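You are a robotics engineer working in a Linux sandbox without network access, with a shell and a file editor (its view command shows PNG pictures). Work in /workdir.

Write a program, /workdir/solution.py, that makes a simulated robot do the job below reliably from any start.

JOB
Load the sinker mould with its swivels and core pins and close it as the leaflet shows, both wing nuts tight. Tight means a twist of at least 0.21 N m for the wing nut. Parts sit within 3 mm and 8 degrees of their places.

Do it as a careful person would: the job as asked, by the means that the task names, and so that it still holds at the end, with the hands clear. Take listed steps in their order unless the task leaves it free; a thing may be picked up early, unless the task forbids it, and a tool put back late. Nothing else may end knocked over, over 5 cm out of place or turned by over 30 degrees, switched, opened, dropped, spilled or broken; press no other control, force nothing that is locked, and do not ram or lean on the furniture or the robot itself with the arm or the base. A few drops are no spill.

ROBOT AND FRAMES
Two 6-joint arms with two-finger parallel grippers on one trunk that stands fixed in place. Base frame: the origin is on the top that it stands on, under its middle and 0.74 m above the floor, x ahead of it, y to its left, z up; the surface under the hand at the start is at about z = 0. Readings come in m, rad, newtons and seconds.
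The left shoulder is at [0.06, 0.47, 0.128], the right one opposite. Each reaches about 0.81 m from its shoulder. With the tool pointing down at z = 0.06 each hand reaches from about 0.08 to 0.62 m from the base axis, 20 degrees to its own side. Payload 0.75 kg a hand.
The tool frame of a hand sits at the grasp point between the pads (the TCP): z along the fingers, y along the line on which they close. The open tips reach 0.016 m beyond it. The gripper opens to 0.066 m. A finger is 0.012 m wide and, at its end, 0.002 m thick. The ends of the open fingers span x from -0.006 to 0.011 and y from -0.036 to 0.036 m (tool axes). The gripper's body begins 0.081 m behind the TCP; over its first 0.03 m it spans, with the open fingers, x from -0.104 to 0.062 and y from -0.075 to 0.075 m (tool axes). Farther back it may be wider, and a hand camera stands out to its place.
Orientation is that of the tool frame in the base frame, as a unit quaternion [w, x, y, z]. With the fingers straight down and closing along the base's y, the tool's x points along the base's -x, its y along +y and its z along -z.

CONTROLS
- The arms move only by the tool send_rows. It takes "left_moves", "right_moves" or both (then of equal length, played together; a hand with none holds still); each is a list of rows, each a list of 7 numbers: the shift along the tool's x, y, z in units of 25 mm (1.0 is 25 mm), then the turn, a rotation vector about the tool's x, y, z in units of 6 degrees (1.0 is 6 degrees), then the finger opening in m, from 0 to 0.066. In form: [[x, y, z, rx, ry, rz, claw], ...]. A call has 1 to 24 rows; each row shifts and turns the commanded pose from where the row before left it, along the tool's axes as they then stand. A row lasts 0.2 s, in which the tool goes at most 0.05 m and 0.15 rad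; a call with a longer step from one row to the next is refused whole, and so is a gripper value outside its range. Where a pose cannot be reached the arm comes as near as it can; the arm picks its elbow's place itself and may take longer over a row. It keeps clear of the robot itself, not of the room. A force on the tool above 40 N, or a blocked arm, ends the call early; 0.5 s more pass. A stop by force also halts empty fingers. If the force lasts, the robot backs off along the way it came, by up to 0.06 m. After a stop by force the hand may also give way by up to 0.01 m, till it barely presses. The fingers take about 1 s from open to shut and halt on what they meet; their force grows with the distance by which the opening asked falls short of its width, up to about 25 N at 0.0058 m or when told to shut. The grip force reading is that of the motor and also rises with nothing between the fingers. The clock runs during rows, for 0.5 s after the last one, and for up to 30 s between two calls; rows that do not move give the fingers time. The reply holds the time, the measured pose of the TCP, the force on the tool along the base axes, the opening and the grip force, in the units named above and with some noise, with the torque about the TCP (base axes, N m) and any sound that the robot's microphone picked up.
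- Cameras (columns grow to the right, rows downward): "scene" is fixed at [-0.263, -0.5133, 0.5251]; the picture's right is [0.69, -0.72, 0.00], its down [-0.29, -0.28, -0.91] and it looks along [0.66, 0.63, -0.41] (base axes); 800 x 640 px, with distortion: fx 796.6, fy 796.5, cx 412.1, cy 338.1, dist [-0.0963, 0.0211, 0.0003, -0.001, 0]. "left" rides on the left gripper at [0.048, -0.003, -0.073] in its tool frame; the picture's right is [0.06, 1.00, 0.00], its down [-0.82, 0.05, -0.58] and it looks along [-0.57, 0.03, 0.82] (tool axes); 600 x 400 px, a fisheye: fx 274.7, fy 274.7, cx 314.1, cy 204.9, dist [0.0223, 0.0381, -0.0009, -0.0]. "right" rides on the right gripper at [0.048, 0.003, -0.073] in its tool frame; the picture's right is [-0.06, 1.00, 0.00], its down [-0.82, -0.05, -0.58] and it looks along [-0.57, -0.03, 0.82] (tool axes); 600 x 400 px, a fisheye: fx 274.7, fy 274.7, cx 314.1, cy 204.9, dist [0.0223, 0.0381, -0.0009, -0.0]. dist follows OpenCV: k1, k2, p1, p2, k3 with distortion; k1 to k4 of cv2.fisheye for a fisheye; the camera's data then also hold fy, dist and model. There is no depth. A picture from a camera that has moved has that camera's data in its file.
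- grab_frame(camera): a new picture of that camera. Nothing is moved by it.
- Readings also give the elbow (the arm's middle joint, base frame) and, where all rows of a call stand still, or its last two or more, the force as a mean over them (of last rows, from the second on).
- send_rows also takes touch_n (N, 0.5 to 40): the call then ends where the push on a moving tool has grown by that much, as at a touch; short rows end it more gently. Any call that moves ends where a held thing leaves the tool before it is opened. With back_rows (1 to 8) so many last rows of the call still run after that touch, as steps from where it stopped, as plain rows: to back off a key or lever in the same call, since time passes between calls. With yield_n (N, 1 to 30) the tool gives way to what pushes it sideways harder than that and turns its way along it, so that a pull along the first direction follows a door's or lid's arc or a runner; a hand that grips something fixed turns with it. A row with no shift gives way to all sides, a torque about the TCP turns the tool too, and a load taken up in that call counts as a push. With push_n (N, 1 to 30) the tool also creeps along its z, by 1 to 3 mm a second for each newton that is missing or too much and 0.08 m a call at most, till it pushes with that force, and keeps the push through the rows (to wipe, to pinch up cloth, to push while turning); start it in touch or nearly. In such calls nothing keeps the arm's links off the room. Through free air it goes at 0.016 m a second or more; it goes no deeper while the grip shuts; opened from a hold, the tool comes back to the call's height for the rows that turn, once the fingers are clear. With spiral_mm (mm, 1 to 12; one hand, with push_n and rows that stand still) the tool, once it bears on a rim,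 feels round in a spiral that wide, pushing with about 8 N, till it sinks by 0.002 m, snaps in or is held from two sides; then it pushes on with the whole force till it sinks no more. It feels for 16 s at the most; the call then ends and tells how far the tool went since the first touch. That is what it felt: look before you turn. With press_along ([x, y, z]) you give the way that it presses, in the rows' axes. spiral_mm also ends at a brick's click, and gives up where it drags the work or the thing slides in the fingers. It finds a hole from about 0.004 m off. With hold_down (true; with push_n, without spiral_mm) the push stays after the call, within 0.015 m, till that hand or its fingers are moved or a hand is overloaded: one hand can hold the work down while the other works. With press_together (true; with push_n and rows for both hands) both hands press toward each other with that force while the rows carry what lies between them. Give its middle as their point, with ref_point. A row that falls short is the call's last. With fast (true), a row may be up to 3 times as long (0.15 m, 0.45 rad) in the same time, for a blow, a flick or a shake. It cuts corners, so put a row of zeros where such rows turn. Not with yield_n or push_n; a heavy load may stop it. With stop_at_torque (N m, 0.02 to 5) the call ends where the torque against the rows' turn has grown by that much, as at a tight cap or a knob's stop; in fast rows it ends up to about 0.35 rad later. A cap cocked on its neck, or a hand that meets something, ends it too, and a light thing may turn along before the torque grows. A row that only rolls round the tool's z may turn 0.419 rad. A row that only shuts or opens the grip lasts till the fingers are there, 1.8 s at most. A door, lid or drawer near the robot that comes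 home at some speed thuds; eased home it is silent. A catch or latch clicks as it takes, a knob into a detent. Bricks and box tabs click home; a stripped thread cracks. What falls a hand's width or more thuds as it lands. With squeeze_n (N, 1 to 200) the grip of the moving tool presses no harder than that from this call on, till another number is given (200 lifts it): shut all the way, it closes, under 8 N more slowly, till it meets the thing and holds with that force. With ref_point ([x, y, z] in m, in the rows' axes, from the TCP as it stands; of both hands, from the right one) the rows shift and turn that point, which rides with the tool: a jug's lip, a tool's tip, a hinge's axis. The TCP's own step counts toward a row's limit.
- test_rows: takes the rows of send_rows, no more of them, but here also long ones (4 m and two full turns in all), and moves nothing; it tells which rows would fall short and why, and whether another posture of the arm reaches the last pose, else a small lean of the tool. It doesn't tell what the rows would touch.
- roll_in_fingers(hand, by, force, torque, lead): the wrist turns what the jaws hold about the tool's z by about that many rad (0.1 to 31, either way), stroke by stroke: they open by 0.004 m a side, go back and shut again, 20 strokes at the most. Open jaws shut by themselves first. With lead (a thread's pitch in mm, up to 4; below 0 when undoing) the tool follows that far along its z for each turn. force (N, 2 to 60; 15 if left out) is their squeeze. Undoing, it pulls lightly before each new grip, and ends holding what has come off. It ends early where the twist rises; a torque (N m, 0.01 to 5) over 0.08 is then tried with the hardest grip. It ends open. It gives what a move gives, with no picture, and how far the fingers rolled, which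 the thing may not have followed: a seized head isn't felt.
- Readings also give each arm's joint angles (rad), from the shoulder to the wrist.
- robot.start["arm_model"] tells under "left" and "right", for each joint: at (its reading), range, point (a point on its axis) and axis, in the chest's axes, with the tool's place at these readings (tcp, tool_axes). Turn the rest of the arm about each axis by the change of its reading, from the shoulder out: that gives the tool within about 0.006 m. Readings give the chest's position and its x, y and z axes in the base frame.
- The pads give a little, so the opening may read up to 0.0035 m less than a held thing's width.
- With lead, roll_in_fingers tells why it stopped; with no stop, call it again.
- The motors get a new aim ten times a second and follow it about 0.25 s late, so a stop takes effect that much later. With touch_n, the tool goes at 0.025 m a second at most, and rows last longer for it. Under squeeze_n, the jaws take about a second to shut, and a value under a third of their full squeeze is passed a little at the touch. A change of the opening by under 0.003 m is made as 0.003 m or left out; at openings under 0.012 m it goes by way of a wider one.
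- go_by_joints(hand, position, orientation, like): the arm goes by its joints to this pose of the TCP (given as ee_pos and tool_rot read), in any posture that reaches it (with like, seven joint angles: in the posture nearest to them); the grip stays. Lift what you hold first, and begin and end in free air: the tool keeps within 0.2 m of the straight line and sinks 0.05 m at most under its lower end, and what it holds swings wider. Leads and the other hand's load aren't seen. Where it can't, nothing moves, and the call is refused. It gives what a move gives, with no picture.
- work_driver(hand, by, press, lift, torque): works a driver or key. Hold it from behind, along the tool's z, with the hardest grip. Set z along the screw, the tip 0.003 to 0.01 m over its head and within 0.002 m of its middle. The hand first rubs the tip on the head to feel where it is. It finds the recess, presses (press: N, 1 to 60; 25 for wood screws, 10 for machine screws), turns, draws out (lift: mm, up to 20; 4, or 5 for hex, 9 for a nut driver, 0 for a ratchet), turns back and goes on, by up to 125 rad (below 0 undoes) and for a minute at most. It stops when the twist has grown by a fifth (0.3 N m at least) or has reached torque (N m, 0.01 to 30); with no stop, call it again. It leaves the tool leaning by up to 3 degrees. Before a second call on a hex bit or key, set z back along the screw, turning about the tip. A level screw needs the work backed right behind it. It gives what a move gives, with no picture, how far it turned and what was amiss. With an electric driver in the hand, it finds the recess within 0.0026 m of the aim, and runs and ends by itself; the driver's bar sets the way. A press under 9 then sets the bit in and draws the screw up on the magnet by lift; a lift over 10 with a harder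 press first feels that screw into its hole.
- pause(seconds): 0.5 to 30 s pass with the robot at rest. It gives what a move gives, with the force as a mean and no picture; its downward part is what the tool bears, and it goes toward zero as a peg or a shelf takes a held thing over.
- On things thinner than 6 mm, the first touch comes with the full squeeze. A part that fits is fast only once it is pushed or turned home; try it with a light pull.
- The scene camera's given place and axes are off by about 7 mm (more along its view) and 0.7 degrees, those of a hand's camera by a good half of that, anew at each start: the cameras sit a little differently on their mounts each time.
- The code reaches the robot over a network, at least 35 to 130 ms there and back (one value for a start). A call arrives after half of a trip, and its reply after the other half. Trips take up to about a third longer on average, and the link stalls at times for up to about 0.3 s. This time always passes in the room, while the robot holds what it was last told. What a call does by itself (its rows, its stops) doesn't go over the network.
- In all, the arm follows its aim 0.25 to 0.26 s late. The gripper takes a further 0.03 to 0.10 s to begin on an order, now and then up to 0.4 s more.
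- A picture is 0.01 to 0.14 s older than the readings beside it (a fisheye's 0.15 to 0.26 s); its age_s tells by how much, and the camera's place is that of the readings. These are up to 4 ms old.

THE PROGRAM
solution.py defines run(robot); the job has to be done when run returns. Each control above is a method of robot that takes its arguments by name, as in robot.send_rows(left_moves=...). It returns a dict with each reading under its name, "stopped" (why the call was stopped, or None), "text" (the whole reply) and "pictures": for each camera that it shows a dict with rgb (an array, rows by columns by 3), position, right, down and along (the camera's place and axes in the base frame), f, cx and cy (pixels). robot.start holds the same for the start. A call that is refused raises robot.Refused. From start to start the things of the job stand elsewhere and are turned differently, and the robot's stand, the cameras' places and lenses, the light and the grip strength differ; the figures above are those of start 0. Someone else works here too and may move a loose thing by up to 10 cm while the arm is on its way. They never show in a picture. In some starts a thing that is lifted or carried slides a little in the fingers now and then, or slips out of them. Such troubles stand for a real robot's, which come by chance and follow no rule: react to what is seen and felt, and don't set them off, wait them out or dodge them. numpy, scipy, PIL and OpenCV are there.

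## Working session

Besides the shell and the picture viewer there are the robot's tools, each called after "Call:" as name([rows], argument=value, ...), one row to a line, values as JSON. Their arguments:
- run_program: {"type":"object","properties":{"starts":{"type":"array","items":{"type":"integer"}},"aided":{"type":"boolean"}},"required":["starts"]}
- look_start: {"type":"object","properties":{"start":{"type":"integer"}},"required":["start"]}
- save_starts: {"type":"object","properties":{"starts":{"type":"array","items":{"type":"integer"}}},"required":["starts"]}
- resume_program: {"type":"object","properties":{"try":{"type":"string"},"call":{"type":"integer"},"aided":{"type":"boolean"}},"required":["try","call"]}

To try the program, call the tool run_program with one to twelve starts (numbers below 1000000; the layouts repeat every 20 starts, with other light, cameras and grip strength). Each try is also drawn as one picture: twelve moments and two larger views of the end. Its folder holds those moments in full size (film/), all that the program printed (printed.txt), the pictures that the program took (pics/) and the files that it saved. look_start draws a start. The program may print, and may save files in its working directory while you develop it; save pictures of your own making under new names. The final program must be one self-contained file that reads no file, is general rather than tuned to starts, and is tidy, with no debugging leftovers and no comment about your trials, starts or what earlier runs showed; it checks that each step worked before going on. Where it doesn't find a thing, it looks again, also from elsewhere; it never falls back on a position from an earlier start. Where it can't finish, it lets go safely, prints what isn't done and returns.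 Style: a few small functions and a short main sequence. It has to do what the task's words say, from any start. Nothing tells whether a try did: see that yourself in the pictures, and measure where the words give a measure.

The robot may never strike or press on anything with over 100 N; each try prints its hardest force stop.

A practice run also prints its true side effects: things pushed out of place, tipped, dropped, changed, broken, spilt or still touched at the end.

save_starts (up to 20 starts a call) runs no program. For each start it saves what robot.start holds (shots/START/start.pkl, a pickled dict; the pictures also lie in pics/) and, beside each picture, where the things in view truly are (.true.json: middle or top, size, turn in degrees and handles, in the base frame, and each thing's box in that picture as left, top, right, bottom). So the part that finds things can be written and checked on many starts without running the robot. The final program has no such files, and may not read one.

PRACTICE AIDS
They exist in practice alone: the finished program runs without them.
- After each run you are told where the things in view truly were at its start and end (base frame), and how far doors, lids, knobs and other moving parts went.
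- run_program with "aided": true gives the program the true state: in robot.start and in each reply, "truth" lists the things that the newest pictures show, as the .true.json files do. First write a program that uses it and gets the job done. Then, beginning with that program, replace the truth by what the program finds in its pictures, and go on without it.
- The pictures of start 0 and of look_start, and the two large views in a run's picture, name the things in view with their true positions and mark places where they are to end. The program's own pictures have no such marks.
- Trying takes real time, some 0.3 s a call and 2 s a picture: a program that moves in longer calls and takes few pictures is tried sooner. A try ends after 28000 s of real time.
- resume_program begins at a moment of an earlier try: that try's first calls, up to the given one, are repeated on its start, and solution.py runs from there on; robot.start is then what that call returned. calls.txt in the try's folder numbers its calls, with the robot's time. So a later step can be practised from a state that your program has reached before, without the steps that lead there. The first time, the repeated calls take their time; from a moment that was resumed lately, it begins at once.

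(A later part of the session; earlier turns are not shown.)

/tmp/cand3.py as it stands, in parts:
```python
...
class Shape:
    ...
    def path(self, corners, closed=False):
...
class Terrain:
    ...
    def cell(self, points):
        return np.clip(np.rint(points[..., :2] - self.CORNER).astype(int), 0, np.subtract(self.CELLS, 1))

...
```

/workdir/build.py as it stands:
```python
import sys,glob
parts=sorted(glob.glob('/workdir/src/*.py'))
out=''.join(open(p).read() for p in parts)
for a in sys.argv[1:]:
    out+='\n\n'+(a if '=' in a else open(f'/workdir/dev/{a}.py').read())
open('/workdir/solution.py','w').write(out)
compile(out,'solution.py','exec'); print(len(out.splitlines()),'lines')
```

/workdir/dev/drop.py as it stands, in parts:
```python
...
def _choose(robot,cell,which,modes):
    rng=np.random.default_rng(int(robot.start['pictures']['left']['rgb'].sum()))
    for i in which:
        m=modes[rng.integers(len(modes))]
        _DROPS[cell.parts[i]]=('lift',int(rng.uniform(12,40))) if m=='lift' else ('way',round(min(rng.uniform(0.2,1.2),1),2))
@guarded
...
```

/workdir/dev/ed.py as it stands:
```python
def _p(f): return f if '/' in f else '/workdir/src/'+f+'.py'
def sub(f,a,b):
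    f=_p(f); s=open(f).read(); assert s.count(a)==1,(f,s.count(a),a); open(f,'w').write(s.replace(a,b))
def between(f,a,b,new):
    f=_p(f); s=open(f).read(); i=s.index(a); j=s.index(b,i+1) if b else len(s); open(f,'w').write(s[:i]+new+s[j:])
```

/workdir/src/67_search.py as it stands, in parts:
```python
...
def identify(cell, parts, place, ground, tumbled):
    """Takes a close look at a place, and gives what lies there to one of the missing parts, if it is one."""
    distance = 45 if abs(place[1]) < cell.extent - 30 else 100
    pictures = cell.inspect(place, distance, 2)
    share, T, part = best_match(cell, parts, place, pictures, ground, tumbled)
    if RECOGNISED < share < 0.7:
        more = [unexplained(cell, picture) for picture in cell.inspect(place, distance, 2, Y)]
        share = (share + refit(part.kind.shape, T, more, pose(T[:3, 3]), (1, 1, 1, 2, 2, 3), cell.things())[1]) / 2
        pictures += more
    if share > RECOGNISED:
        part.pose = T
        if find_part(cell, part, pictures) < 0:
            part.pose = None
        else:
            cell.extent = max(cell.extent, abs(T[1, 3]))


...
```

```bash
cd /workdir; python3 - <<'EOF'
import sys; sys.path.insert(0,'dev')
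from ed import *
sub('67_search','''    distance = 45 if abs(place[1]) < cell.extent - 30 else 100
''','''    is_long = any(part.kind.weight for part in parts)
    distance = 130 if is_long else 45 if abs(place[1]) < cell.extent - 30 else 100
''')
sub('67_search','"""Takes a close look at a place,','"""Takes a closer look at a place,')
sub('/workdir/dev/drop.py','rng.uniform(0.2,1.2)','rng.uniform(*SPAN)')
EOF
python3 build.py dbg drop "WHICH=(8,9)" "MODES=('way',)" "LIMIT=600" "SPAN=(0.05,0.6)" && python3 dev/smoke.py | tail -3
```

```text
2040 lines
undefined: set()
unknown attrs: set()
unused: {'load_state', '_RNG'}
```

Call:
run_program(starts=[268,301,303,309,313,320])

```text
start 268: the program ran to its end; ended at 437 s after 241 calls; force stops 0; side effects: none; picture: runs/051_start268/film.png
truly, at the start (base frame, m): locating dowel middle [0.445, 0.34, 0.035], turned -90.0 degrees; locating dowel middle [0.445, 0.3, 0.035], turned -90.0 degrees; barrel swivel middle [0.275, 0.265, 0.03], turned -90.0 degrees; barrel swivel middle [0.275, 0.22, 0.03], turned -90.0 degrees; barrel swivel middle [0.275, 0.175, 0.03], turned -90.0 degrees; core pin middle [0.289, -0.155, 0.031], turned -90.0 degrees; core pin middle [0.289, -0.2, 0.031], turned -90.0 degrees; core pin middle [0.289, -0.245, 0.031], turned -90.0 degrees; upper mould half middle [0.37, 0.265, 0.047], turned -90.0 degrees; sprue plate middle [0.455, -0.245, 0.03], turned -90.0 degrees; spacer collar middle [0.388, -0.13, 0.023], turned 66.0 degrees; spacer collar middle [0.363, -0.19, 0.023], turned 50.0 degrees; wing nut middle [0.5, -0.346, 0.023], turned 111.0 degrees; wing nut middle [0.348, -0.367, 0.023], turned -11.0 degrees; lower mould half middle [0.393, 0.01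, 0.049], turned -90.0 degrees; mould project board middle [0.36, 0.01, 0.017], turned -90.0 degrees
truly, at the end (base frame, m): locating dowel middle [0.445, 0.3, 0.035], turned -90.0 degrees; barrel swivel middle [0.275, 0.265, 0.03], turned -90.0 degrees; barrel swivel middle [0.275, 0.22, 0.03], turned -90.0 degrees; barrel swivel middle [0.275, 0.175, 0.03], turned -90.0 degrees; core pin middle [0.289, -0.155, 0.031], turned -90.0 degrees; core pin middle [0.289, -0.2, 0.031], turned -90.0 degrees; core pin middle [0.289, -0.245, 0.031], turned -90.0 degrees; upper mould half middle [0.409, 0.01, 0.059], turned -90.0 degrees; sprue plate middle [0.401, 0.01, 0.056], turned -90.0 degrees; spacer collar middle [0.388, -0.13, 0.023], turned 66.0 degrees; spacer collar middle [0.363, -0.19, 0.023], turned 50.0 degrees; wing nut middle [0.5, -0.346, 0.023], turned 111.0 degrees; wing nut middle [0.348, -0.367, 0.023], turned -11.0 degrees; lower mould half middle [0.393, 0.01, 0.049], turned -90.0 degrees; mould project board middle [0.36, 0.01, 0.017], turned -90.0 degrees; mould leaflet middle [0.626, 0.001, 0.133], turned -91.0 degrees
Trying again: dropped.
Trying again: dropped.
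calls 241 time 800 cpu 197 MB 330

start 301: the program ran to its end; ended at 395 s after 231 calls; force stops 0; side effects: none; picture: runs/051_start301/film.png
truly, at the start (base frame, m): locating dowel middle [0.445, 0.34, 0.035], turned -90.0 degrees; locating dowel middle [0.445, 0.3, 0.035], turned -90.0 degrees; barrel swivel middle [0.275, 0.265, 0.03], turned -90.0 degrees; barrel swivel middle [0.275, 0.22, 0.03], turned -90.0 degrees; barrel swivel middle [0.275, 0.175, 0.03], turned -90.0 degrees; core pin middle [0.289, -0.155, 0.031], turned -90.0 degrees; core pin middle [0.289, -0.2, 0.031], turned -90.0 degrees; core pin middle [0.289, -0.245, 0.031], turned -90.0 degrees; upper mould half middle [0.37, 0.265, 0.047], turned -90.0 degrees; sprue plate middle [0.455, -0.245, 0.03], turned -90.0 degrees; spacer collar middle [0.391, -0.178, 0.023], turned -46.0 degrees; spacer collar middle [0.486, -0.098, 0.023], turned 16.0 degrees; wing nut middle [0.409, -0.347, 0.023], turned 171.0 degrees; wing nut middle [0.326, -0.355, 0.023], turned -125.0 degrees; lower mould half middle [0.393, 0.01, 0.049], turned -90.0 degrees; mould project board middle [0.36, 0.01, 0.017], turned -90.0 degrees
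truly, at the end (base frame, m): locating dowel middle [0.445, 0.34, 0.035], turned -90.0 degrees; locating dowel middle [0.445, 0.3, 0.035], turned -90.0 degrees; barrel swivel middle [0.275, 0.265, 0.03], turned -90.0 degrees; barrel swivel middle [0.275, 0.22, 0.03], turned -90.0 degrees; barrel swivel middle [0.275, 0.175, 0.03], turned -90.0 degrees; core pin middle [0.289, -0.156, 0.031], turned -90.0 degrees; core pin middle [0.289, -0.201, 0.031], turned -90.0 degrees; core pin middle [0.289, -0.246, 0.031], turned -90.0 degrees; upper mould half middle [0.409, 0.009, 0.059], turned -90.0 degrees; sprue plate middle [0.401, 0.01, 0.056], turned -90.0 degrees; spacer collar middle [0.391, -0.178, 0.023], turned -46.0 degrees; wing nut middle [0.409, -0.347, 0.023], turned 170.0 degrees; wing nut middle [0.326, -0.355, 0.023], turned -125.0 degrees; lower mould half middle [0.393, 0.009, 0.049], turned -90.0 degrees; mould project board middle [0.36, 0.01, 0.017], turned -90.0 degrees; mould leaflet middle [0.631, -0.027, 0.133], turned -89.0 degrees
Trying again: the left arm was stopped.
Trying again: dropped.
calls 231 time 772 cpu 91 MB 354

start 303: the program ran to its end; ended at 430 s after 230 calls; force stops 0; side effects: none; picture: runs/051_start303/film.png
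truly, at the start (base frame, m): locating dowel middle [0.445, 0.34, 0.035], turned -90.0 degrees; locating dowel middle [0.445, 0.3, 0.035], turned -90.0 degrees; barrel swivel middle [0.275, 0.265, 0.03], turned -90.0 degrees; barrel swivel middle [0.275, 0.22, 0.03], turned -90.0 degrees; barrel swivel middle [0.275, 0.175, 0.03], turned -90.0 degrees; core pin middle [0.289, -0.155, 0.031], turned -90.0 degrees; core pin middle [0.289, -0.2, 0.031], turned -90.0 degrees; core pin middle [0.289, -0.245, 0.031], turned -90.0 degrees; upper mould half middle [0.37, 0.265, 0.047], turned -90.0 degrees; sprue plate middle [0.455, -0.245, 0.03], turned -90.0 degrees; spacer collar middle [0.477, 0.025, 0.023], turned 121.0 degrees; spacer collar middle [0.481, 0.086, 0.023], turned -75.0 degrees; wing nut middle [0.328, -0.344, 0.023], turned 156.0 degrees; wing nut middle [0.414, -0.278, 0.023], turned 122.0 degrees; lower mould half middle [0.393, 0.01, 0.049], turned -90.0 degrees; mould project board middle [0.36, 0.01, 0.017], turned -90.0 degrees
truly, at the end (base frame, m): locating dowel middle [0.445, 0.34, 0.035], turned -90.0 degrees; locating dowel middle [0.445, 0.3, 0.035], turned -90.0 degrees; barrel swivel middle [0.275, 0.265, 0.03], turned -90.0 degrees; barrel swivel middle [0.275, 0.22, 0.03], turned -90.0 degrees; barrel swivel middle [0.275, 0.175, 0.03], turned -90.0 degrees; core pin middle [0.289, -0.155, 0.031], turned -90.0 degrees; core pin middle [0.289, -0.2, 0.031], turned -90.0 degrees; core pin middle [0.289, -0.245, 0.031], turned -90.0 degrees; upper mould half middle [0.411, 0.009, 0.059], turned -90.0 degrees; sprue plate middle [0.402, 0.01, 0.056], turned -90.0 degrees; spacer collar middle [0.477, 0.025, 0.023], turned 122.0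 degrees; spacer collar middle [0.481, 0.086, 0.023], turned -75.0 degrees; wing nut middle [0.328, -0.344, 0.023], turned 156.0 degrees; wing nut middle [0.414, -0.278, 0.023], turned 122.0 degrees; lower mould half middle [0.393, 0.01, 0.049], turned -90.0 degrees; mould project board middle [0.36, 0.01, 0.017], turned -90.0 degrees
Trying again: dropped.
Trying again: dropped.
calls 230 time 759 cpu 154 MB 310

start 309: the program ran to its end; ended at 385 s after 232 calls; force stops 0; side effects: none; picture: runs/051_start309/film.png
truly, at the start (base frame, m): locating dowel middle [0.445, 0.34, 0.035], turned -90.0 degrees; locating dowel middle [0.445, 0.3, 0.035], turned -90.0 degrees; barrel swivel middle [0.275, 0.265, 0.03], turned -90.0 degrees; barrel swivel middle [0.275, 0.22, 0.03], turned -90.0 degrees; barrel swivel middle [0.275, 0.175, 0.03], turned -90.0 degrees; core pin middle [0.289, -0.155, 0.031], turned -90.0 degrees; core pin middle [0.289, -0.2, 0.031], turned -90.0 degrees; core pin middle [0.289, -0.245, 0.031], turned -90.0 degrees; upper mould half middle [0.37, 0.265, 0.047], turned -90.0 degrees; sprue plate middle [0.455, -0.245, 0.03], turned -90.0 degrees; spacer collar middle [0.318, -0.042, 0.023], turned -145.0 degrees; spacer collar middle [0.466, 0.022, 0.023], turned -1.0 degrees; wing nut middle [0.299, -0.304, 0.023], turned 15.0 degrees; wing nut middle [0.337, -0.347, 0.023], turned 99.0 degrees; lower mould half middle [0.393, 0.01, 0.049], turned -90.0 degrees; mould project board middle [0.36, 0.01, 0.017], turned -90.0 degrees
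truly, at the end (base frame, m): locating dowel middle [0.445, 0.34, 0.035], turned -90.0 degrees; locating dowel middle [0.445, 0.3, 0.035], turned -90.0 degrees; barrel swivel middle [0.275, 0.265, 0.03], turned -90.0 degrees; barrel swivel middle [0.275, 0.22, 0.03], turned -90.0 degrees; barrel swivel middle [0.275, 0.175, 0.03], turned -90.0 degrees; core pin middle [0.289, -0.155, 0.031], turned -90.0 degrees; core pin middle [0.289, -0.2, 0.031], turned -90.0 degrees; core pin middle [0.289, -0.245, 0.031], turned -90.0 degrees; upper mould half middle [0.411, 0.011, 0.059], turned -90.0 degrees; sprue plate middle [0.403, 0.01, 0.056], turned -90.0 degrees; spacer collar middle [0.318, -0.042, 0.023], turned -145.0 degrees; spacer collar middle [0.466, 0.022, 0.023], turned 0.0 degrees; wing nut middle [0.299, -0.304, 0.023], turned 15.0 degrees; wing nut middle [0.337, -0.347, 0.023], turned 99.0 degrees; lower mould half middle [0.393, 0.011, 0.049], turned -90.0 degrees; mould project board middle [0.36, 0.01, 0.017], turned -90.0 degrees
Trying again: dropped.
Trying again: dropped.
calls 232 time 674 cpu 105 MB 332

start 313: the program ran to its end; ended at 523 s after 286 calls; force stops 0; side effects: none; picture: runs/051_start313/film.png
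truly, at the start (base frame, m): locating dowel middle [0.445, 0.24, 0.035], turned -90.0 degrees; locating dowel middle [0.445, 0.2, 0.035], turned -90.0 degrees; barrel swivel middle [0.275, 0.165, 0.03], turned -90.0 degrees; barrel swivel middle [0.275, 0.12, 0.03], turned -90.0 degrees; barrel swivel middle [0.275, 0.075, 0.03], turned -90.0 degrees; core pin middle [0.289, -0.255, 0.031], turned -90.0 degrees; core pin middle [0.289, -0.3, 0.031], turned -90.0 degrees; core pin middle [0.289, -0.345, 0.031], turned -90.0 degrees; upper mould half middle [0.37, 0.165, 0.047], turned -90.0 degrees; sprue plate middle [0.455, -0.345, 0.03], turned -90.0 degrees; spacer collar middle [0.469, -0.208, 0.023], turned -155.0 degrees; spacer collar middle [0.382, -0.24, 0.023], turned -78.0 degrees; wing nut middle [0.36, -0.405, 0.023], turned -4.0 degrees; wing nut middle [0.312, -0.397, 0.023], turned 101.0 degrees; lower mould half middle [0.393, -0.09, 0.049], turned -90.0 degrees; mould project board middle [0.36, -0.09, 0.017], turned -90.0 degrees
truly, at the end (base frame, m): locating dowel middle [0.445, 0.24, 0.035], turned -90.0 degrees; locating dowel middle [0.445, 0.2, 0.035], turned -90.0 degrees; barrel swivel middle [0.274, 0.165, 0.03], turned -90.0 degrees; barrel swivel middle [0.273, 0.12, 0.03], turned -90.0 degrees; barrel swivel middle [0.273, 0.077, 0.03], turned -75.0 degrees; core pin middle [0.289, -0.255, 0.031], turned -90.0 degrees; core pin middle [0.289, -0.3, 0.031], turned -90.0 degrees; core pin middle [0.289, -0.345, 0.031], turned -90.0 degrees; upper mould half middle [0.41, -0.089, 0.059], turned -90.0 degrees; sprue plate middle [0.402, -0.089, 0.056], turned -90.0 degrees; spacer collar middle [0.469, -0.208, 0.023], turned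 -155.0 degrees; spacer collar middle [0.331, -0.226, 0.023], turned -80.0 degrees; wing nut middle [0.36, -0.405, 0.023], turned -4.0 degrees; wing nut middle [0.312, -0.397, 0.023], turned 101.0 degrees; lower mould half middle [0.393, -0.09, 0.049], turned -90.0 degrees; mould project board middle [0.36, -0.09, 0.017], turned -90.0 degrees
Trying again: dropped.
Trying again: dropped.
calls 286 time 961 cpu 178 MB 327

start 320: the program ran to its end; ended at 455 s after 268 calls; force stops 0; side effects: none; picture: runs/051_start320/film.png
truly, at the start (base frame, m): locating dowel middle [0.445, 0.44, 0.035], turned -90.0 degrees; locating dowel middle [0.445, 0.4, 0.035], turned -90.0 degrees; barrel swivel middle [0.275, 0.365, 0.03], turned -90.0 degrees; barrel swivel middle [0.275, 0.32, 0.03], turned -90.0 degrees; barrel swivel middle [0.275, 0.275, 0.03], turned -90.0 degrees; core pin middle [0.289, -0.055, 0.031], turned -90.0 degrees; core pin middle [0.289, -0.1, 0.031], turned -90.0 degrees; core pin middle [0.289, -0.145, 0.031], turned -90.0 degrees; upper mould half middle [0.37, 0.365, 0.047], turned -90.0 degrees; sprue plate middle [0.455, -0.145, 0.03], turned -90.0 degrees; spacer collar middle [0.416, -0.062, 0.023], turned 28.0 degrees; spacer collar middle [0.468, 0.18, 0.023], turned -33.0 degrees; wing nut middle [0.4, -0.227, 0.023], turned -109.0 degrees; wing nut middle [0.351, -0.23, 0.023], turned 161.0 degrees; lower mould half middle [0.393, 0.11, 0.049], turned -90.0 degrees; mould project board middle [0.36, 0.11, 0.017], turned -90.0 degrees
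truly, at the end (base frame, m): locating dowel middle [0.445, 0.44, 0.035], turned -90.0 degrees; locating dowel middle [0.445, 0.4, 0.035], turned -90.0 degrees; barrel swivel middle [0.275, 0.365, 0.03], turned -90.0 degrees; barrel swivel middle [0.275, 0.32, 0.03], turned -90.0 degrees; barrel swivel middle [0.275, 0.275, 0.03], turned -90.0 degrees; core pin middle [0.289, -0.055, 0.031], turned -90.0 degrees; core pin middle [0.289, -0.1, 0.031], turned -90.0 degrees; core pin middle [0.289, -0.145, 0.031], turned -90.0 degrees; upper mould half middle [0.409, 0.111, 0.059], turned -90.0 degrees; sprue plate middle [0.402, 0.11, 0.056], turned -90.0 degrees; spacer collar middle [0.416, -0.062, 0.023], turned 28.0 degrees; spacer collar middle [0.468, 0.18, 0.023], turned -33.0 degrees; wing nut middle [0.4, -0.227, 0.023], turned -109.0 degrees; wing nut middle [0.351, -0.23, 0.023], turned 161.0 degrees; lower mould half middle [0.393, 0.11, 0.049], turned -90.0 degrees; mould project board middle [0.36, 0.11, 0.017], turned -90.0 degrees
Trying again: dropped.
Trying again: dropped.
calls 268 time 804 cpu 123 MB 306
```

```bash
cd /workdir; cp /tmp/solution_final2.py solution.py; for d in runs/051_*; do echo == $d; grep -E "TROUBLE|STATE|SEATED|recog (upper|sprue).* (0\.[5-9][0-9]|1\.00) \[" $d/log.txt | cut -c1-120 | head -24; done
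```

```text
== runs/051_start268
  67 STATE found
  85 TROUBLE-MADE ('way', 0.3) upper half [ 11.97 184.1  111.12]
  87 TROUBLE dropped
  97  recog upper half [-15. 118.  23.] 1 144 0.75 [ -6.3 186.4  28.4] tilt 5
 101  recog upper half [  2. 186.  42.] 2 144 0.90 [ -6.3 186.4  28.5] tilt 6
 101 STATE found
 160 SEATED upper half [0.07 0.35 0.02] 0.4 deg
 160 STATE 8
 179 TROUBLE-MADE ('way', 0.13) sprue plate [  83.48 -227.44   94.9 ]
 181 TROUBLE dropped
 191  recog sprue plate [  86. -212.   34.] 2 78 0.78 [  75.8 -229.    26. ] tilt 2
 195  recog sprue plate [  74. -215.   34.] 2 78 0.97 [  76. -229.   26.] tilt 5
 195 STATE found
 241 SEATED sprue plate [-0.06  0.21  0.49] 0.3 deg
 241 STATE 9
== runs/051_start301
  63 STATE found
  83 TROUBLE the left arm was stopped
  93  recog upper half [ 15. 221.  52.] 2 144 0.90 [ -1.8 257.4  25.6] tilt 0
  97  recog upper half [  6. 257.  40.] 2 144 0.97 [ -1.7 257.4  25.8] tilt 1
  97 STATE found
 156 SEATED upper half [-0.05 -0.14 -0.24] 0.4 deg
 156 STATE 8
 175 TROUBLE-MADE ('way', 0.57) sprue plate [  63.51 -113.01  104.37]
 177 TROUBLE dropped
 187  recog sprue plate [ 64. -96.  87.] 2 78 0.52 [ 79.3 -85.5  58.1] tilt 10
 191  recog sprue plate [  78. -101.   64.] 2 78 0.76 [  75.3 -139.1   45. ] tilt 14
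 191 STATE found
 231 SEATED sprue plate [0.12 0.3  0.54] 1.0 deg
 231 STATE 9
== runs/051_start303
  65 STATE found
  84 TROUBLE-MADE ('way', 0.33) upper half [ 13.3  176.21 109.41]
  86 TROUBLE dropped
  96  recog upper half [  3. 220.  24.] 2 144 0.85 [  1.6 175.7  29.8] tilt 7
 100  recog upper half [  9. 177.  44.] 2 144 0.97 [  1.6 175.7  29.8] tilt 7
 100 STATE found
 145 SEATED upper half [ 0.54 -0.23  0.62] 0.2 deg
 145 STATE 8
 165 TROUBLE-MADE ('way', 0.37) sprue plate [  71.5  -165.51  108.49]
 167 TROUBLE dropped
 177  recog sprue plate [  72. -151.   60.] 2 78 0.79 [  71.4 -165.5   41.5] tilt 12
 181  recog sprue plate [  71. -181.   47.] 2 78 0.98 [  71.7 -165.4   41.7] tilt 13
 181 STATE found
 230 SEATED sprue plate [ 0.11 -0.11  0.38] 0.8 deg
 230 STATE 9
== runs/051_start309
  63 STATE found
  82 TROUBLE-MADE ('way', 0.41) upper half [ 16.43 154.16 110.76]
  84 TROUBLE dropped
  94  recog upper half [ 26. 151.  52.] 2 144 0.81 [  7.9 156.4  31.1] tilt 8
  98  recog upper half [ 15. 157.  46.] 2 144 0.95 [  7.9 156.3  31.2] tilt 8
  98 STATE found
 152 SEATED upper half [0.1  0.64 0.04] 0.4 deg
 152 STATE 8
 171 TROUBLE-MADE ('way', 0.25) sprue plate [  77.   -196.19   96.21]
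 173 TROUBLE dropped
 183  recog sprue plate [  79. -181.   61.] 2 78 0.57 [  78.9 -199.4   41.6] tilt 8
 187  recog sprue plate [  78. -186.   51.] 2 78 0.97 [  80.1 -198.5   36.6] tilt 11
 187 STATE found
 232 SEATED sprue plate [0.56 0.27 0.28] 0.9 deg
 232 STATE 9
== runs/051_start313
 109 STATE found
 128 TROUBLE-MADE ('way', 0.39) upper half [-42.67 155.67  61.29]
 130 TROUBLE dropped
 140  recog upper half [-28. 159.  47.] 2 144 0.94 [-47.8 159.1  27.5] tilt 6
 144  recog upper half [-39. 157.  41.] 2 144 0.86 [-47.8 158.9  27.6] tilt 6
 144 STATE found
 194 SEATED upper half [-0.19  0.02  0.8 ] 0.4 deg
 194 STATE 8
 213 TROUBLE-MADE ('way', 0.34) sprue plate [  74.39 -170.54   96.06]
 215 TROUBLE dropped
 225  recog sprue plate [  69. -119.   24.] 1 78 0.90 [  80.5 -178.6   39.3] tilt 11
 229  recog sprue plate [  79. -166.   50.] 2 78 0.78 [  79.9 -179.1   39.9] tilt 10
 229 STATE found
 286 SEATED sprue plate [0.41 0.   0.63] 0.6 deg
 286 STATE 9
== runs/051_start320
  63 STATE found
  82 TROUBLE-MADE ('way', 0.16) upper half [  3.45 219.82 107.55]
  84 TROUBLE dropped
  94  recog upper half [ 13. 218.  51.] 2 144 0.91 [  5.1 219.   31.8] tilt 3
  98  recog upper half [ 13. 220.  46.] 2 144 0.95 [  5.3 219.1  31.4] tilt 3
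  98 STATE found
 141 SEATED upper half [-0.4   0.93 -0.23] 0.3 deg
 141 STATE 8
 159 TROUBLE-MADE ('way', 0.57) sprue plate [  63.73 -114.2   109.28]
 161 TROUBLE dropped
 171  recog sprue plate [  63. -101.   88.] 2 78 0.84 [  62.7 -138.6   44.8] tilt 14
 175  recog sprue plate [  64. -154.   49.] 2 78 0.87 [  62.7 -138.2   44.9] tilt 14
 175 STATE found
 268 SEATED sprue plate [ 0.69 -0.16  0.41] 0.6 deg
 268 STATE 9
```

```bash
cd /workdir; ls; md5sum solution.py /tmp/solution_final2.py; diff -r /tmp/src_final2 src | head -80
```

```text
build.py
dev
pics
runs
shots
solution.py
src
start0
675547ae26439bdb75446f5baa4c2bd3  solution.py
675547ae26439bdb75446f5baa4c2bd3  /tmp/solution_final2.py
diff -r /tmp/src_final2/20_shapes.py src/20_shapes.py
24a25
>         s.box((-14.7, 34.7), (250.4 + 70 * side, 259.6 + 70 * side), (18, 26))
diff -r /tmp/src_final2/67_search.py src/67_search.py
33,34c33,35
<     """Takes a close look at a place, and gives what lies there to one of the missing parts, if it is one."""
<     distance = 45 if abs(place[1]) < cell.extent - 30 else 100
---
>     """Takes a closer look at a place, and gives what lies there to one of the missing parts, if it is one."""
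>     is_long = any(part.kind.weight for part in parts)
>     distance = 130 if is_long else 45 if abs(place[1]) < cell.extent - 30 else 100
```

```bash
cd /workdir; python3 build.py && python3 dev/smoke.py; cp solution.py /tmp/solution_final3.py; rm -rf /tmp/src_final3; cp -r src /tmp/src_final3; md5sum solution.py; wc -l solution.py; diff /tmp/solution_final2.py solution.py; df -h /workdir | tail -1; free -m
```

```text
1884 lines
undefined: set()
unknown attrs: set()
unused: {'run'}
f000a2f381fcb45d432823dfb89c16d3  solution.py
1884 solution.py
202a203
>         s.box((-14.7, 34.7), (250.4 + 70 * side, 259.6 + 70 * side), (18, 26))
1450,1451c1451,1453
<     """Takes a close look at a place, and gives what lies there to one of the missing parts, if it is one."""
<     distance = 45 if abs(place[1]) < cell.extent - 30 else 100
---
>     """Takes a closer look at a place, and gives what lies there to one of the missing parts, if it is one."""
>     is_long = any(part.kind.weight for part in parts)
>     distance = 130 if is_long else 45 if abs(place[1]) < cell.extent - 30 else 100
/dev/vda        252G  9.9G   72G  13% /
               total        used        free      shared  buff/cache   available
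Mem:            3984         430        3312          13         527        3554
Swap:              0           0           0
```

Call:
run_program(starts=[332,333,338,342,347,354])

```text
start 332: the program ran to its end; ended at 2616 s after 1328 calls; force stops 0; side effects: none; picture: runs/052_start332/film.png
truly, at the start (base frame, m): locating dowel middle [0.445, 0.34, 0.035], turned -90.0 degrees; locating dowel middle [0.445, 0.3, 0.035], turned -90.0 degrees; barrel swivel middle [0.275, 0.265, 0.03], turned -90.0 degrees; barrel swivel middle [0.275, 0.22, 0.03], turned -90.0 degrees; barrel swivel middle [0.275, 0.175, 0.03], turned -90.0 degrees; core pin middle [0.289, -0.155, 0.031], turned -90.0 degrees; core pin middle [0.289, -0.2, 0.031], turned -90.0 degrees; core pin middle [0.289, -0.245, 0.031], turned -90.0 degrees; upper mould half middle [0.37, 0.265, 0.047], turned -90.0 degrees; sprue plate middle [0.455, -0.245, 0.03], turned -90.0 degrees; spacer collar middle [0.352, -0.149, 0.023], turned -117.0 degrees; spacer collar middle [0.415, -0.147, 0.023], turned -13.0 degrees; wing nut middle [0.519, -0.323, 0.012], turned -27.0 degrees; wing nut middle [0.333, -0.334, 0.023], turned -76.0 degrees; lower mould half middle [0.393, 0.01, 0.049], turned -90.0 degrees; mould project board middle [0.36, 0.01, 0.017], turned -90.0 degrees
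truly, at the end (base frame, m): locating dowel middle [0.428, 0.109, 0.038], turned -76.0 degrees; locating dowel middle [0.427, -0.087, 0.038], turned 149.0 degrees; barrel swivel middle [0.373, 0.08, 0.037], turned -90.0 degrees; barrel swivel middle [0.372, 0.052, 0.037], turned -90.0 degrees; barrel swivel middle [0.372, 0.025, 0.037], turned -90.0 degrees; core pin middle [0.396, -0.004, 0.036], turned -90.0 degrees; core pin middle [0.396, -0.031, 0.036], turned -90.0 degrees; core pin middle [0.397, -0.059, 0.036], turned -90.0 degrees; upper mould half middle [0.411, 0.011, 0.059], turned -90.0 degrees; sprue plate middle [0.403, 0.01, 0.056], turned -90.0 degrees; spacer collar middle [0.403, -0.087, 0.064], turned 118.0 degrees; spacer collar middle [0.403, 0.108, 0.064], turned -59.0 degrees; wing nut middle [0.403, 0.109, 0.077], turned 152.0 degrees; wing nut middle [0.403, -0.087, 0.077], turned 154.0 degrees; blue fishing t-shirt middle [0.404, -0.513, 0.033], its own corners (two of the hem, then the upper outer ends) [[0.41, -0.428, 0.002], [0.428, -0.505, 0.001], [0.307, -0.525, 0.001], [0.478, -0.448, 0.003]], the middle of its top edge [0.352, -0.601, 0.002], 18% lying open
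Trying again: the wing nut is not where it was.
Trying again: the wing nut is not where it was.
Trying again: the wing nut is not where it was.
Trying again: the wing nut is not where it was.
Trying again: the wing nut is not where it was.
The mould is loaded and closed, and both wing nuts are tight.

start 333: the program ran to its end; ended at 2047 s after 1456 calls; force stops 0; side effects: none; picture: runs/052_start333/film.png
truly, at the start (base frame, m): locating dowel middle [0.445, 0.24, 0.035], turned -90.0 degrees; locating dowel middle [0.445, 0.2, 0.035], turned -90.0 degrees; barrel swivel middle [0.275, 0.165, 0.03], turned -90.0 degrees; barrel swivel middle [0.275, 0.12, 0.03], turned -90.0 degrees; barrel swivel middle [0.275, 0.075, 0.03], turned -90.0 degrees; core pin middle [0.289, -0.255, 0.031], turned -90.0 degrees; core pin middle [0.289, -0.3, 0.031], turned -90.0 degrees; core pin middle [0.289, -0.345, 0.031], turned -90.0 degrees; upper mould half middle [0.37, 0.165, 0.047], turned -90.0 degrees; sprue plate middle [0.455, -0.345, 0.03], turned -90.0 degrees; spacer collar middle [0.469, -0.208, 0.023], turned -155.0 degrees; spacer collar middle [0.382, -0.24, 0.023], turned -78.0 degrees; wing nut middle [0.36, -0.405, 0.023], turned -4.0 degrees; wing nut middle [0.312, -0.397, 0.023], turned 101.0 degrees; mould project board middle [0.36, -0.09, 0.017], turned -90.0 degrees; lower mould half middle [0.393, -0.09, 0.049], turned -90.0 degrees
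truly, at the end (base frame, m): locating dowel middle [0.428, 0.008, 0.038], turned -57.0 degrees; locating dowel middle [0.427, -0.188, 0.038], turned -171.0 degrees; barrel swivel middle [0.373, -0.02, 0.037], turned -91.0 degrees; barrel swivel middle [0.373, -0.048, 0.037], turned -90.0 degrees; barrel swivel middle [0.373, -0.076, 0.037], turned -89.0 degrees; core pin middle [0.396, -0.104, 0.036], turned -90.0 degrees; core pin middle [0.396, -0.132, 0.036], turned -91.0 degrees; core pin middle [0.395, -0.16, 0.036], turned -91.0 degrees; upper mould half middle [0.411, -0.09, 0.059], turned -90.0 degrees; sprue plate middle [0.403, -0.089, 0.056], turned -91.0 degrees; spacer collar middle [0.402, -0.187, 0.064], turned 173.0 degrees; spacer collar middle [0.404, 0.008, 0.064], turned 104.0 degrees; wing nut middle [0.403, 0.008, 0.077], turned -33.0 degrees; wing nut middle [0.402, -0.188, 0.077], turned 156.0 degrees; blue fishing t-shirt middle [0.405, -0.609, 0.035], its own corners (two of the hem, then the upper outer ends) [[0.41, -0.528, 0.002], [0.428, -0.604, 0.001], [0.307, -0.625, 0.001], [0.478, -0.548, 0.003]], the middle of its top edge [0.353, -0.701, 0.002], 17% lying open; mould leaflet middle [0.628, -0.131, 0.133], turned -91.0 degrees
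The mould is loaded and closed, and both wing nuts are tight.

start 338: the program ran to its end; ended at 1629 s after 1043 calls; force stops 0; side effects: none; picture: runs/052_start338/film.png
truly, at the start (base frame, m): locating dowel middle [0.445, 0.44, 0.035], turned -90.0 degrees; locating dowel middle [0.445, 0.4, 0.035], turned -90.0 degrees; barrel swivel middle [0.275, 0.365, 0.03], turned -90.0 degrees; barrel swivel middle [0.275, 0.32, 0.03], turned -90.0 degrees; barrel swivel middle [0.275, 0.275, 0.03], turned -90.0 degrees; core pin middle [0.289, -0.055, 0.031], turned -90.0 degrees; core pin middle [0.289, -0.1, 0.031], turned -90.0 degrees; core pin middle [0.289, -0.145, 0.031], turned -90.0 degrees; upper mould half middle [0.37, 0.365, 0.047], turned -90.0 degrees; sprue plate middle [0.455, -0.145, 0.03], turned -90.0 degrees; spacer collar middle [0.316, 0.098, 0.023], turned 50.0 degrees; spacer collar middle [0.469, 0.01, 0.023], turned -101.0 degrees; wing nut middle [0.55, -0.174, 0.009], turned 80.0 degrees; wing nut middle [0.344, -0.213, 0.023], turned 111.0 degrees; lower mould half middle [0.393, 0.11, 0.049], turned -90.0 degrees; mould project board middle [0.36, 0.11, 0.017], turned -90.0 degrees
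truly, at the end (base frame, m): locating dowel middle [0.428, 0.011, 0.038], turned -79.0 degrees; barrel swivel middle [0.373, 0.179, 0.037], turned -91.0 degrees; barrel swivel middle [0.373, 0.151, 0.037], turned -91.0 degrees; barrel swivel middle [0.372, 0.123, 0.037], turned -91.0 degrees; core pin middle [0.398, 0.095, 0.036], turned -90.0 degrees; core pin middle [0.397, 0.067, 0.036], turned -90.0 degrees; core pin middle [0.397, 0.039, 0.036], turned -90.0 degrees; upper mould half middle [0.411, 0.108, 0.059], turned -90.0 degrees; sprue plate middle [0.403, 0.108, 0.056], turned -90.0 degrees; spacer collar middle [0.403, 0.01, 0.064], turned 134.0 degrees; wing nut middle [0.403, 0.207, 0.077], turned 154.0 degrees; wing nut middle [0.402, 0.011, 0.077], turned -26.0 degrees; blue fishing t-shirt middle [0.405, -0.409, 0.035], its own corners (two of the hem, then the upper outer ends) [[0.41, -0.328, 0.002], [0.428, -0.404, 0.001], [0.307, -0.425, 0.001], [0.478, -0.348, 0.003]], the middle of its top edge [0.352, -0.501, 0.002], 17% lying open; lower mould half middle [0.394, 0.109, 0.049], turned -90.0 degrees; mould project board middle [0.361, 0.109, 0.017], turned -90.0 degrees; mould leaflet middle [0.625, 0.11, 0.133], turned -90.0 degrees
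Trying again: a wing nut does not run down its stud.
The mould is loaded and closed, and both wing nuts are tight.

start 342: the program ran to its end; ended at 1727 s after 1151 calls; force stops 0; side effects: none; picture: runs/052_start342/film.png
truly, at the start (base frame, m): locating dowel middle [0.445, 0.34, 0.035], turned -90.0 degrees; locating dowel middle [0.445, 0.3, 0.035], turned -90.0 degrees; barrel swivel middle [0.275, 0.265, 0.03], turned -90.0 degrees; barrel swivel middle [0.275, 0.22, 0.03], turned -90.0 degrees; barrel swivel middle [0.275, 0.175, 0.03], turned -90.0 degrees; core pin middle [0.289, -0.155, 0.031], turned -90.0 degrees; core pin middle [0.289, -0.2, 0.031], turned -90.0 degrees; core pin middle [0.289, -0.245, 0.031], turned -90.0 degrees; upper mould half middle [0.37, 0.265, 0.047], turned -90.0 degrees; sprue plate middle [0.455, -0.245, 0.03], turned -90.0 degrees; spacer collar middle [0.472, 0.055, 0.023], turned -69.0 degrees; spacer collar middle [0.502, 0.021, 0.023], turned -114.0 degrees; wing nut middle [0.356, -0.386, 0.009], turned -165.0 degrees; wing nut middle [0.416, -0.266, 0.023], turned -88.0 degrees; lower mould half middle [0.393, 0.01, 0.049], turned -90.0 degrees; mould project board middle [0.36, 0.01, 0.017], turned -90.0 degrees
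truly, at the end (base frame, m): locating dowel middle [0.429, 0.107, 0.038], turned -79.0 degrees; locating dowel middle [0.427, -0.088, 0.038], turned 168.0 degrees; barrel swivel middle [0.373, 0.08, 0.037], turned -90.0 degrees; barrel swivel middle [0.373, 0.052, 0.037], turned -90.0 degrees; barrel swivel middle [0.373, 0.023, 0.037], turned -90.0 degrees; core pin middle [0.396, -0.004, 0.036], turned -90.0 degrees; core pin middle [0.396, -0.032, 0.036], turned -90.0 degrees; core pin middle [0.396, -0.06, 0.036], turned -90.0 degrees; upper mould half middle [0.411, 0.009, 0.059], turned -90.0 degrees; sprue plate middle [0.403, 0.01, 0.056], turned -90.0 degrees; spacer collar middle [0.404, 0.108, 0.064], turned -84.0 degrees; spacer collar middle [0.402, -0.088, 0.064], turned 127.0 degrees; wing nut middle [0.403, 0.108, 0.077], turned -33.0 degrees; wing nut middle [0.402, -0.088, 0.077], turned 138.0 degrees; blue fishing t-shirt middle [0.405, -0.509, 0.035], its own corners (two of the hem, then the upper outer ends) [[0.41, -0.428, 0.002], [0.428, -0.504, 0.001], [0.307, -0.525, 0.001], [0.478, -0.448, 0.003]], the middle of its top edge [0.352, -0.601, 0.002], 17% lying open
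Trying again: a wing nut does not run down its stud.
The mould is loaded and closed, and both wing nuts are tight.

start 347: the program ran to its end; ended at 2023 s after 1320 calls; force stops 0; side effects: none; picture: runs/052_start347/film.png
truly, at the start (base frame, m): locating dowel middle [0.445, 0.34, 0.035], turned -90.0 degrees; locating dowel middle [0.445, 0.3, 0.035], turned -90.0 degrees; barrel swivel middle [0.275, 0.265, 0.03], turned -90.0 degrees; barrel swivel middle [0.275, 0.22, 0.03], turned -90.0 degrees; barrel swivel middle [0.275, 0.175, 0.03], turned -90.0 degrees; core pin middle [0.289, -0.155, 0.031], turned -90.0 degrees; core pin middle [0.289, -0.2, 0.031], turned -90.0 degrees; core pin middle [0.289, -0.245, 0.031], turned -90.0 degrees; upper mould half middle [0.37, 0.265, 0.047], turned -90.0 degrees; sprue plate middle [0.455, -0.245, 0.03], turned -90.0 degrees; spacer collar middle [0.325, -0.095, 0.023], turned -178.0 degrees; spacer collar middle [0.495, -0.182, 0.023], turned 104.0 degrees; wing nut middle [0.556, -0.347, 0.006], turned 24.0 degrees; wing nut middle [0.402, -0.273, 0.023], turned 132.0 degrees; lower mould half middle [0.393, 0.01, 0.049], turned -90.0 degrees; mould project board middle [0.36, 0.01, 0.017], turned -90.0 degrees
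truly, at the end (base frame, m): locating dowel middle [0.428, 0.108, 0.038], turned -60.0 degrees; locating dowel middle [0.428, -0.088, 0.038], turned 135.0 degrees; barrel swivel middle [0.372, 0.079, 0.037], turned -90.0 degrees; barrel swivel middle [0.373, 0.051, 0.037], turned -90.0 degrees; barrel swivel middle [0.373, 0.023, 0.037], turned -90.0 degrees; core pin middle [0.397, -0.004, 0.036], turned -90.0 degrees; core pin middle [0.397, -0.032, 0.036], turned -90.0 degrees; core pin middle [0.397, -0.06, 0.036], turned -90.0 degrees; upper mould half middle [0.41, 0.01, 0.059], turned -90.0 degrees; sprue plate middle [0.402, 0.01, 0.056], turned -90.0 degrees; spacer collar middle [0.402, -0.088, 0.064], turned 121.0 degrees; spacer collar middle [0.402, 0.108, 0.064], turned 75.0 degrees; wing nut middle [0.403, 0.108, 0.077], turned -28.0 degrees; wing nut middle [0.403, -0.088, 0.077], turned 158.0 degrees; blue fishing t-shirt middle [0.405, -0.509, 0.035], its own corners (two of the hem, then the upper outer ends) [[0.41, -0.428, 0.002], [0.428, -0.504, 0.001], [0.307, -0.525, 0.001], [0.478, -0.448, 0.003]], the middle of its top edge [0.352, -0.601, 0.002], 17% lying open
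Trying again: a wing nut does not run down its stud.
The mould is loaded and closed, and both wing nuts are tight.

start 354: the program ran to its end; ended at 1937 s after 1228 calls; force stops 0; side effects: none; picture: runs/052_start354/film.png
truly, at the start (base frame, m): locating dowel middle [0.445, 0.34, 0.035], turned -90.0 degrees; locating dowel middle [0.445, 0.3, 0.035], turned -90.0 degrees; barrel swivel middle [0.275, 0.265, 0.03], turned -90.0 degrees; barrel swivel middle [0.275, 0.22, 0.03], turned -90.0 degrees; barrel swivel middle [0.275, 0.175, 0.03], turned -90.0 degrees; core pin middle [0.289, -0.155, 0.031], turned -90.0 degrees; core pin middle [0.289, -0.2, 0.031], turned -90.0 degrees; core pin middle [0.289, -0.245, 0.031], turned -90.0 degrees; upper mould half middle [0.37, 0.265, 0.047], turned -90.0 degrees; sprue plate middle [0.455, -0.245, 0.03], turned -90.0 degrees; spacer collar middle [0.482, -0.031, 0.023], turned 137.0 degrees; spacer collar middle [0.412, -0.159, 0.023], turned -26.0 degrees; wing nut middle [0.36, -0.231, 0.023], turned -73.0 degrees; wing nut middle [0.301, -0.361, 0.023], turned -39.0 degrees; lower mould half middle [0.393, 0.01, 0.049], turned -90.0 degrees; mould project board middle [0.36, 0.01, 0.017], turned -90.0 degrees
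truly, at the end (base frame, m): locating dowel middle [0.429, 0.108, 0.038], turned -60.0 degrees; locating dowel middle [0.426, -0.088, 0.038], turned -167.0 degrees; barrel swivel middle [0.374, 0.08, 0.037], turned -91.0 degrees; barrel swivel middle [0.373, 0.052, 0.037], turned -91.0 degrees; barrel swivel middle [0.373, 0.024, 0.037], turned -91.0 degrees; core pin middle [0.397, -0.004, 0.036], turned -91.0 degrees; core pin middle [0.396, -0.032, 0.036], turned -91.0 degrees; core pin middle [0.396, -0.06, 0.036], turned -91.0 degrees; upper mould half middle [0.411, 0.01, 0.059], turned -91.0 degrees; sprue plate middle [0.402, 0.01, 0.056], turned -91.0 degrees; spacer collar middle [0.404, 0.108, 0.064], turned 128.0 degrees; spacer collar middle [0.401, -0.088, 0.064], turned 101.0 degrees; wing nut middle [0.401, -0.088, 0.077], turned 154.0 degrees; wing nut middle [0.404, 0.108, 0.077], turned -30.0 degrees; blue fishing t-shirt middle [0.402, -0.512, 0.033], its own corners (two of the hem, then the upper outer ends) [[0.41, -0.428, 0.002], [0.428, -0.504, 0.001], [0.307, -0.525, 0.001], [0.478, -0.448, 0.003]], the middle of its top edge [0.352, -0.601, 0.002], 17% lying open
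The mould is loaded and closed, and both wing nuts are tight.
```

```bash
cd /workdir; ls runs/052_start332; ls runs/052_start332/pics | wc -l; tail -5 runs/052_start338/calls.txt | cut -c1-200
```

```text
calls.txt
film
film.png
pics
printed.txt
solution.py
550
1039 1622.0 s send_rows
1040 1622.0 s grab_frame
1041 1624.2 s send_rows
1042 1624.2 s grab_frame
1043 1628.9 s send_rows
```

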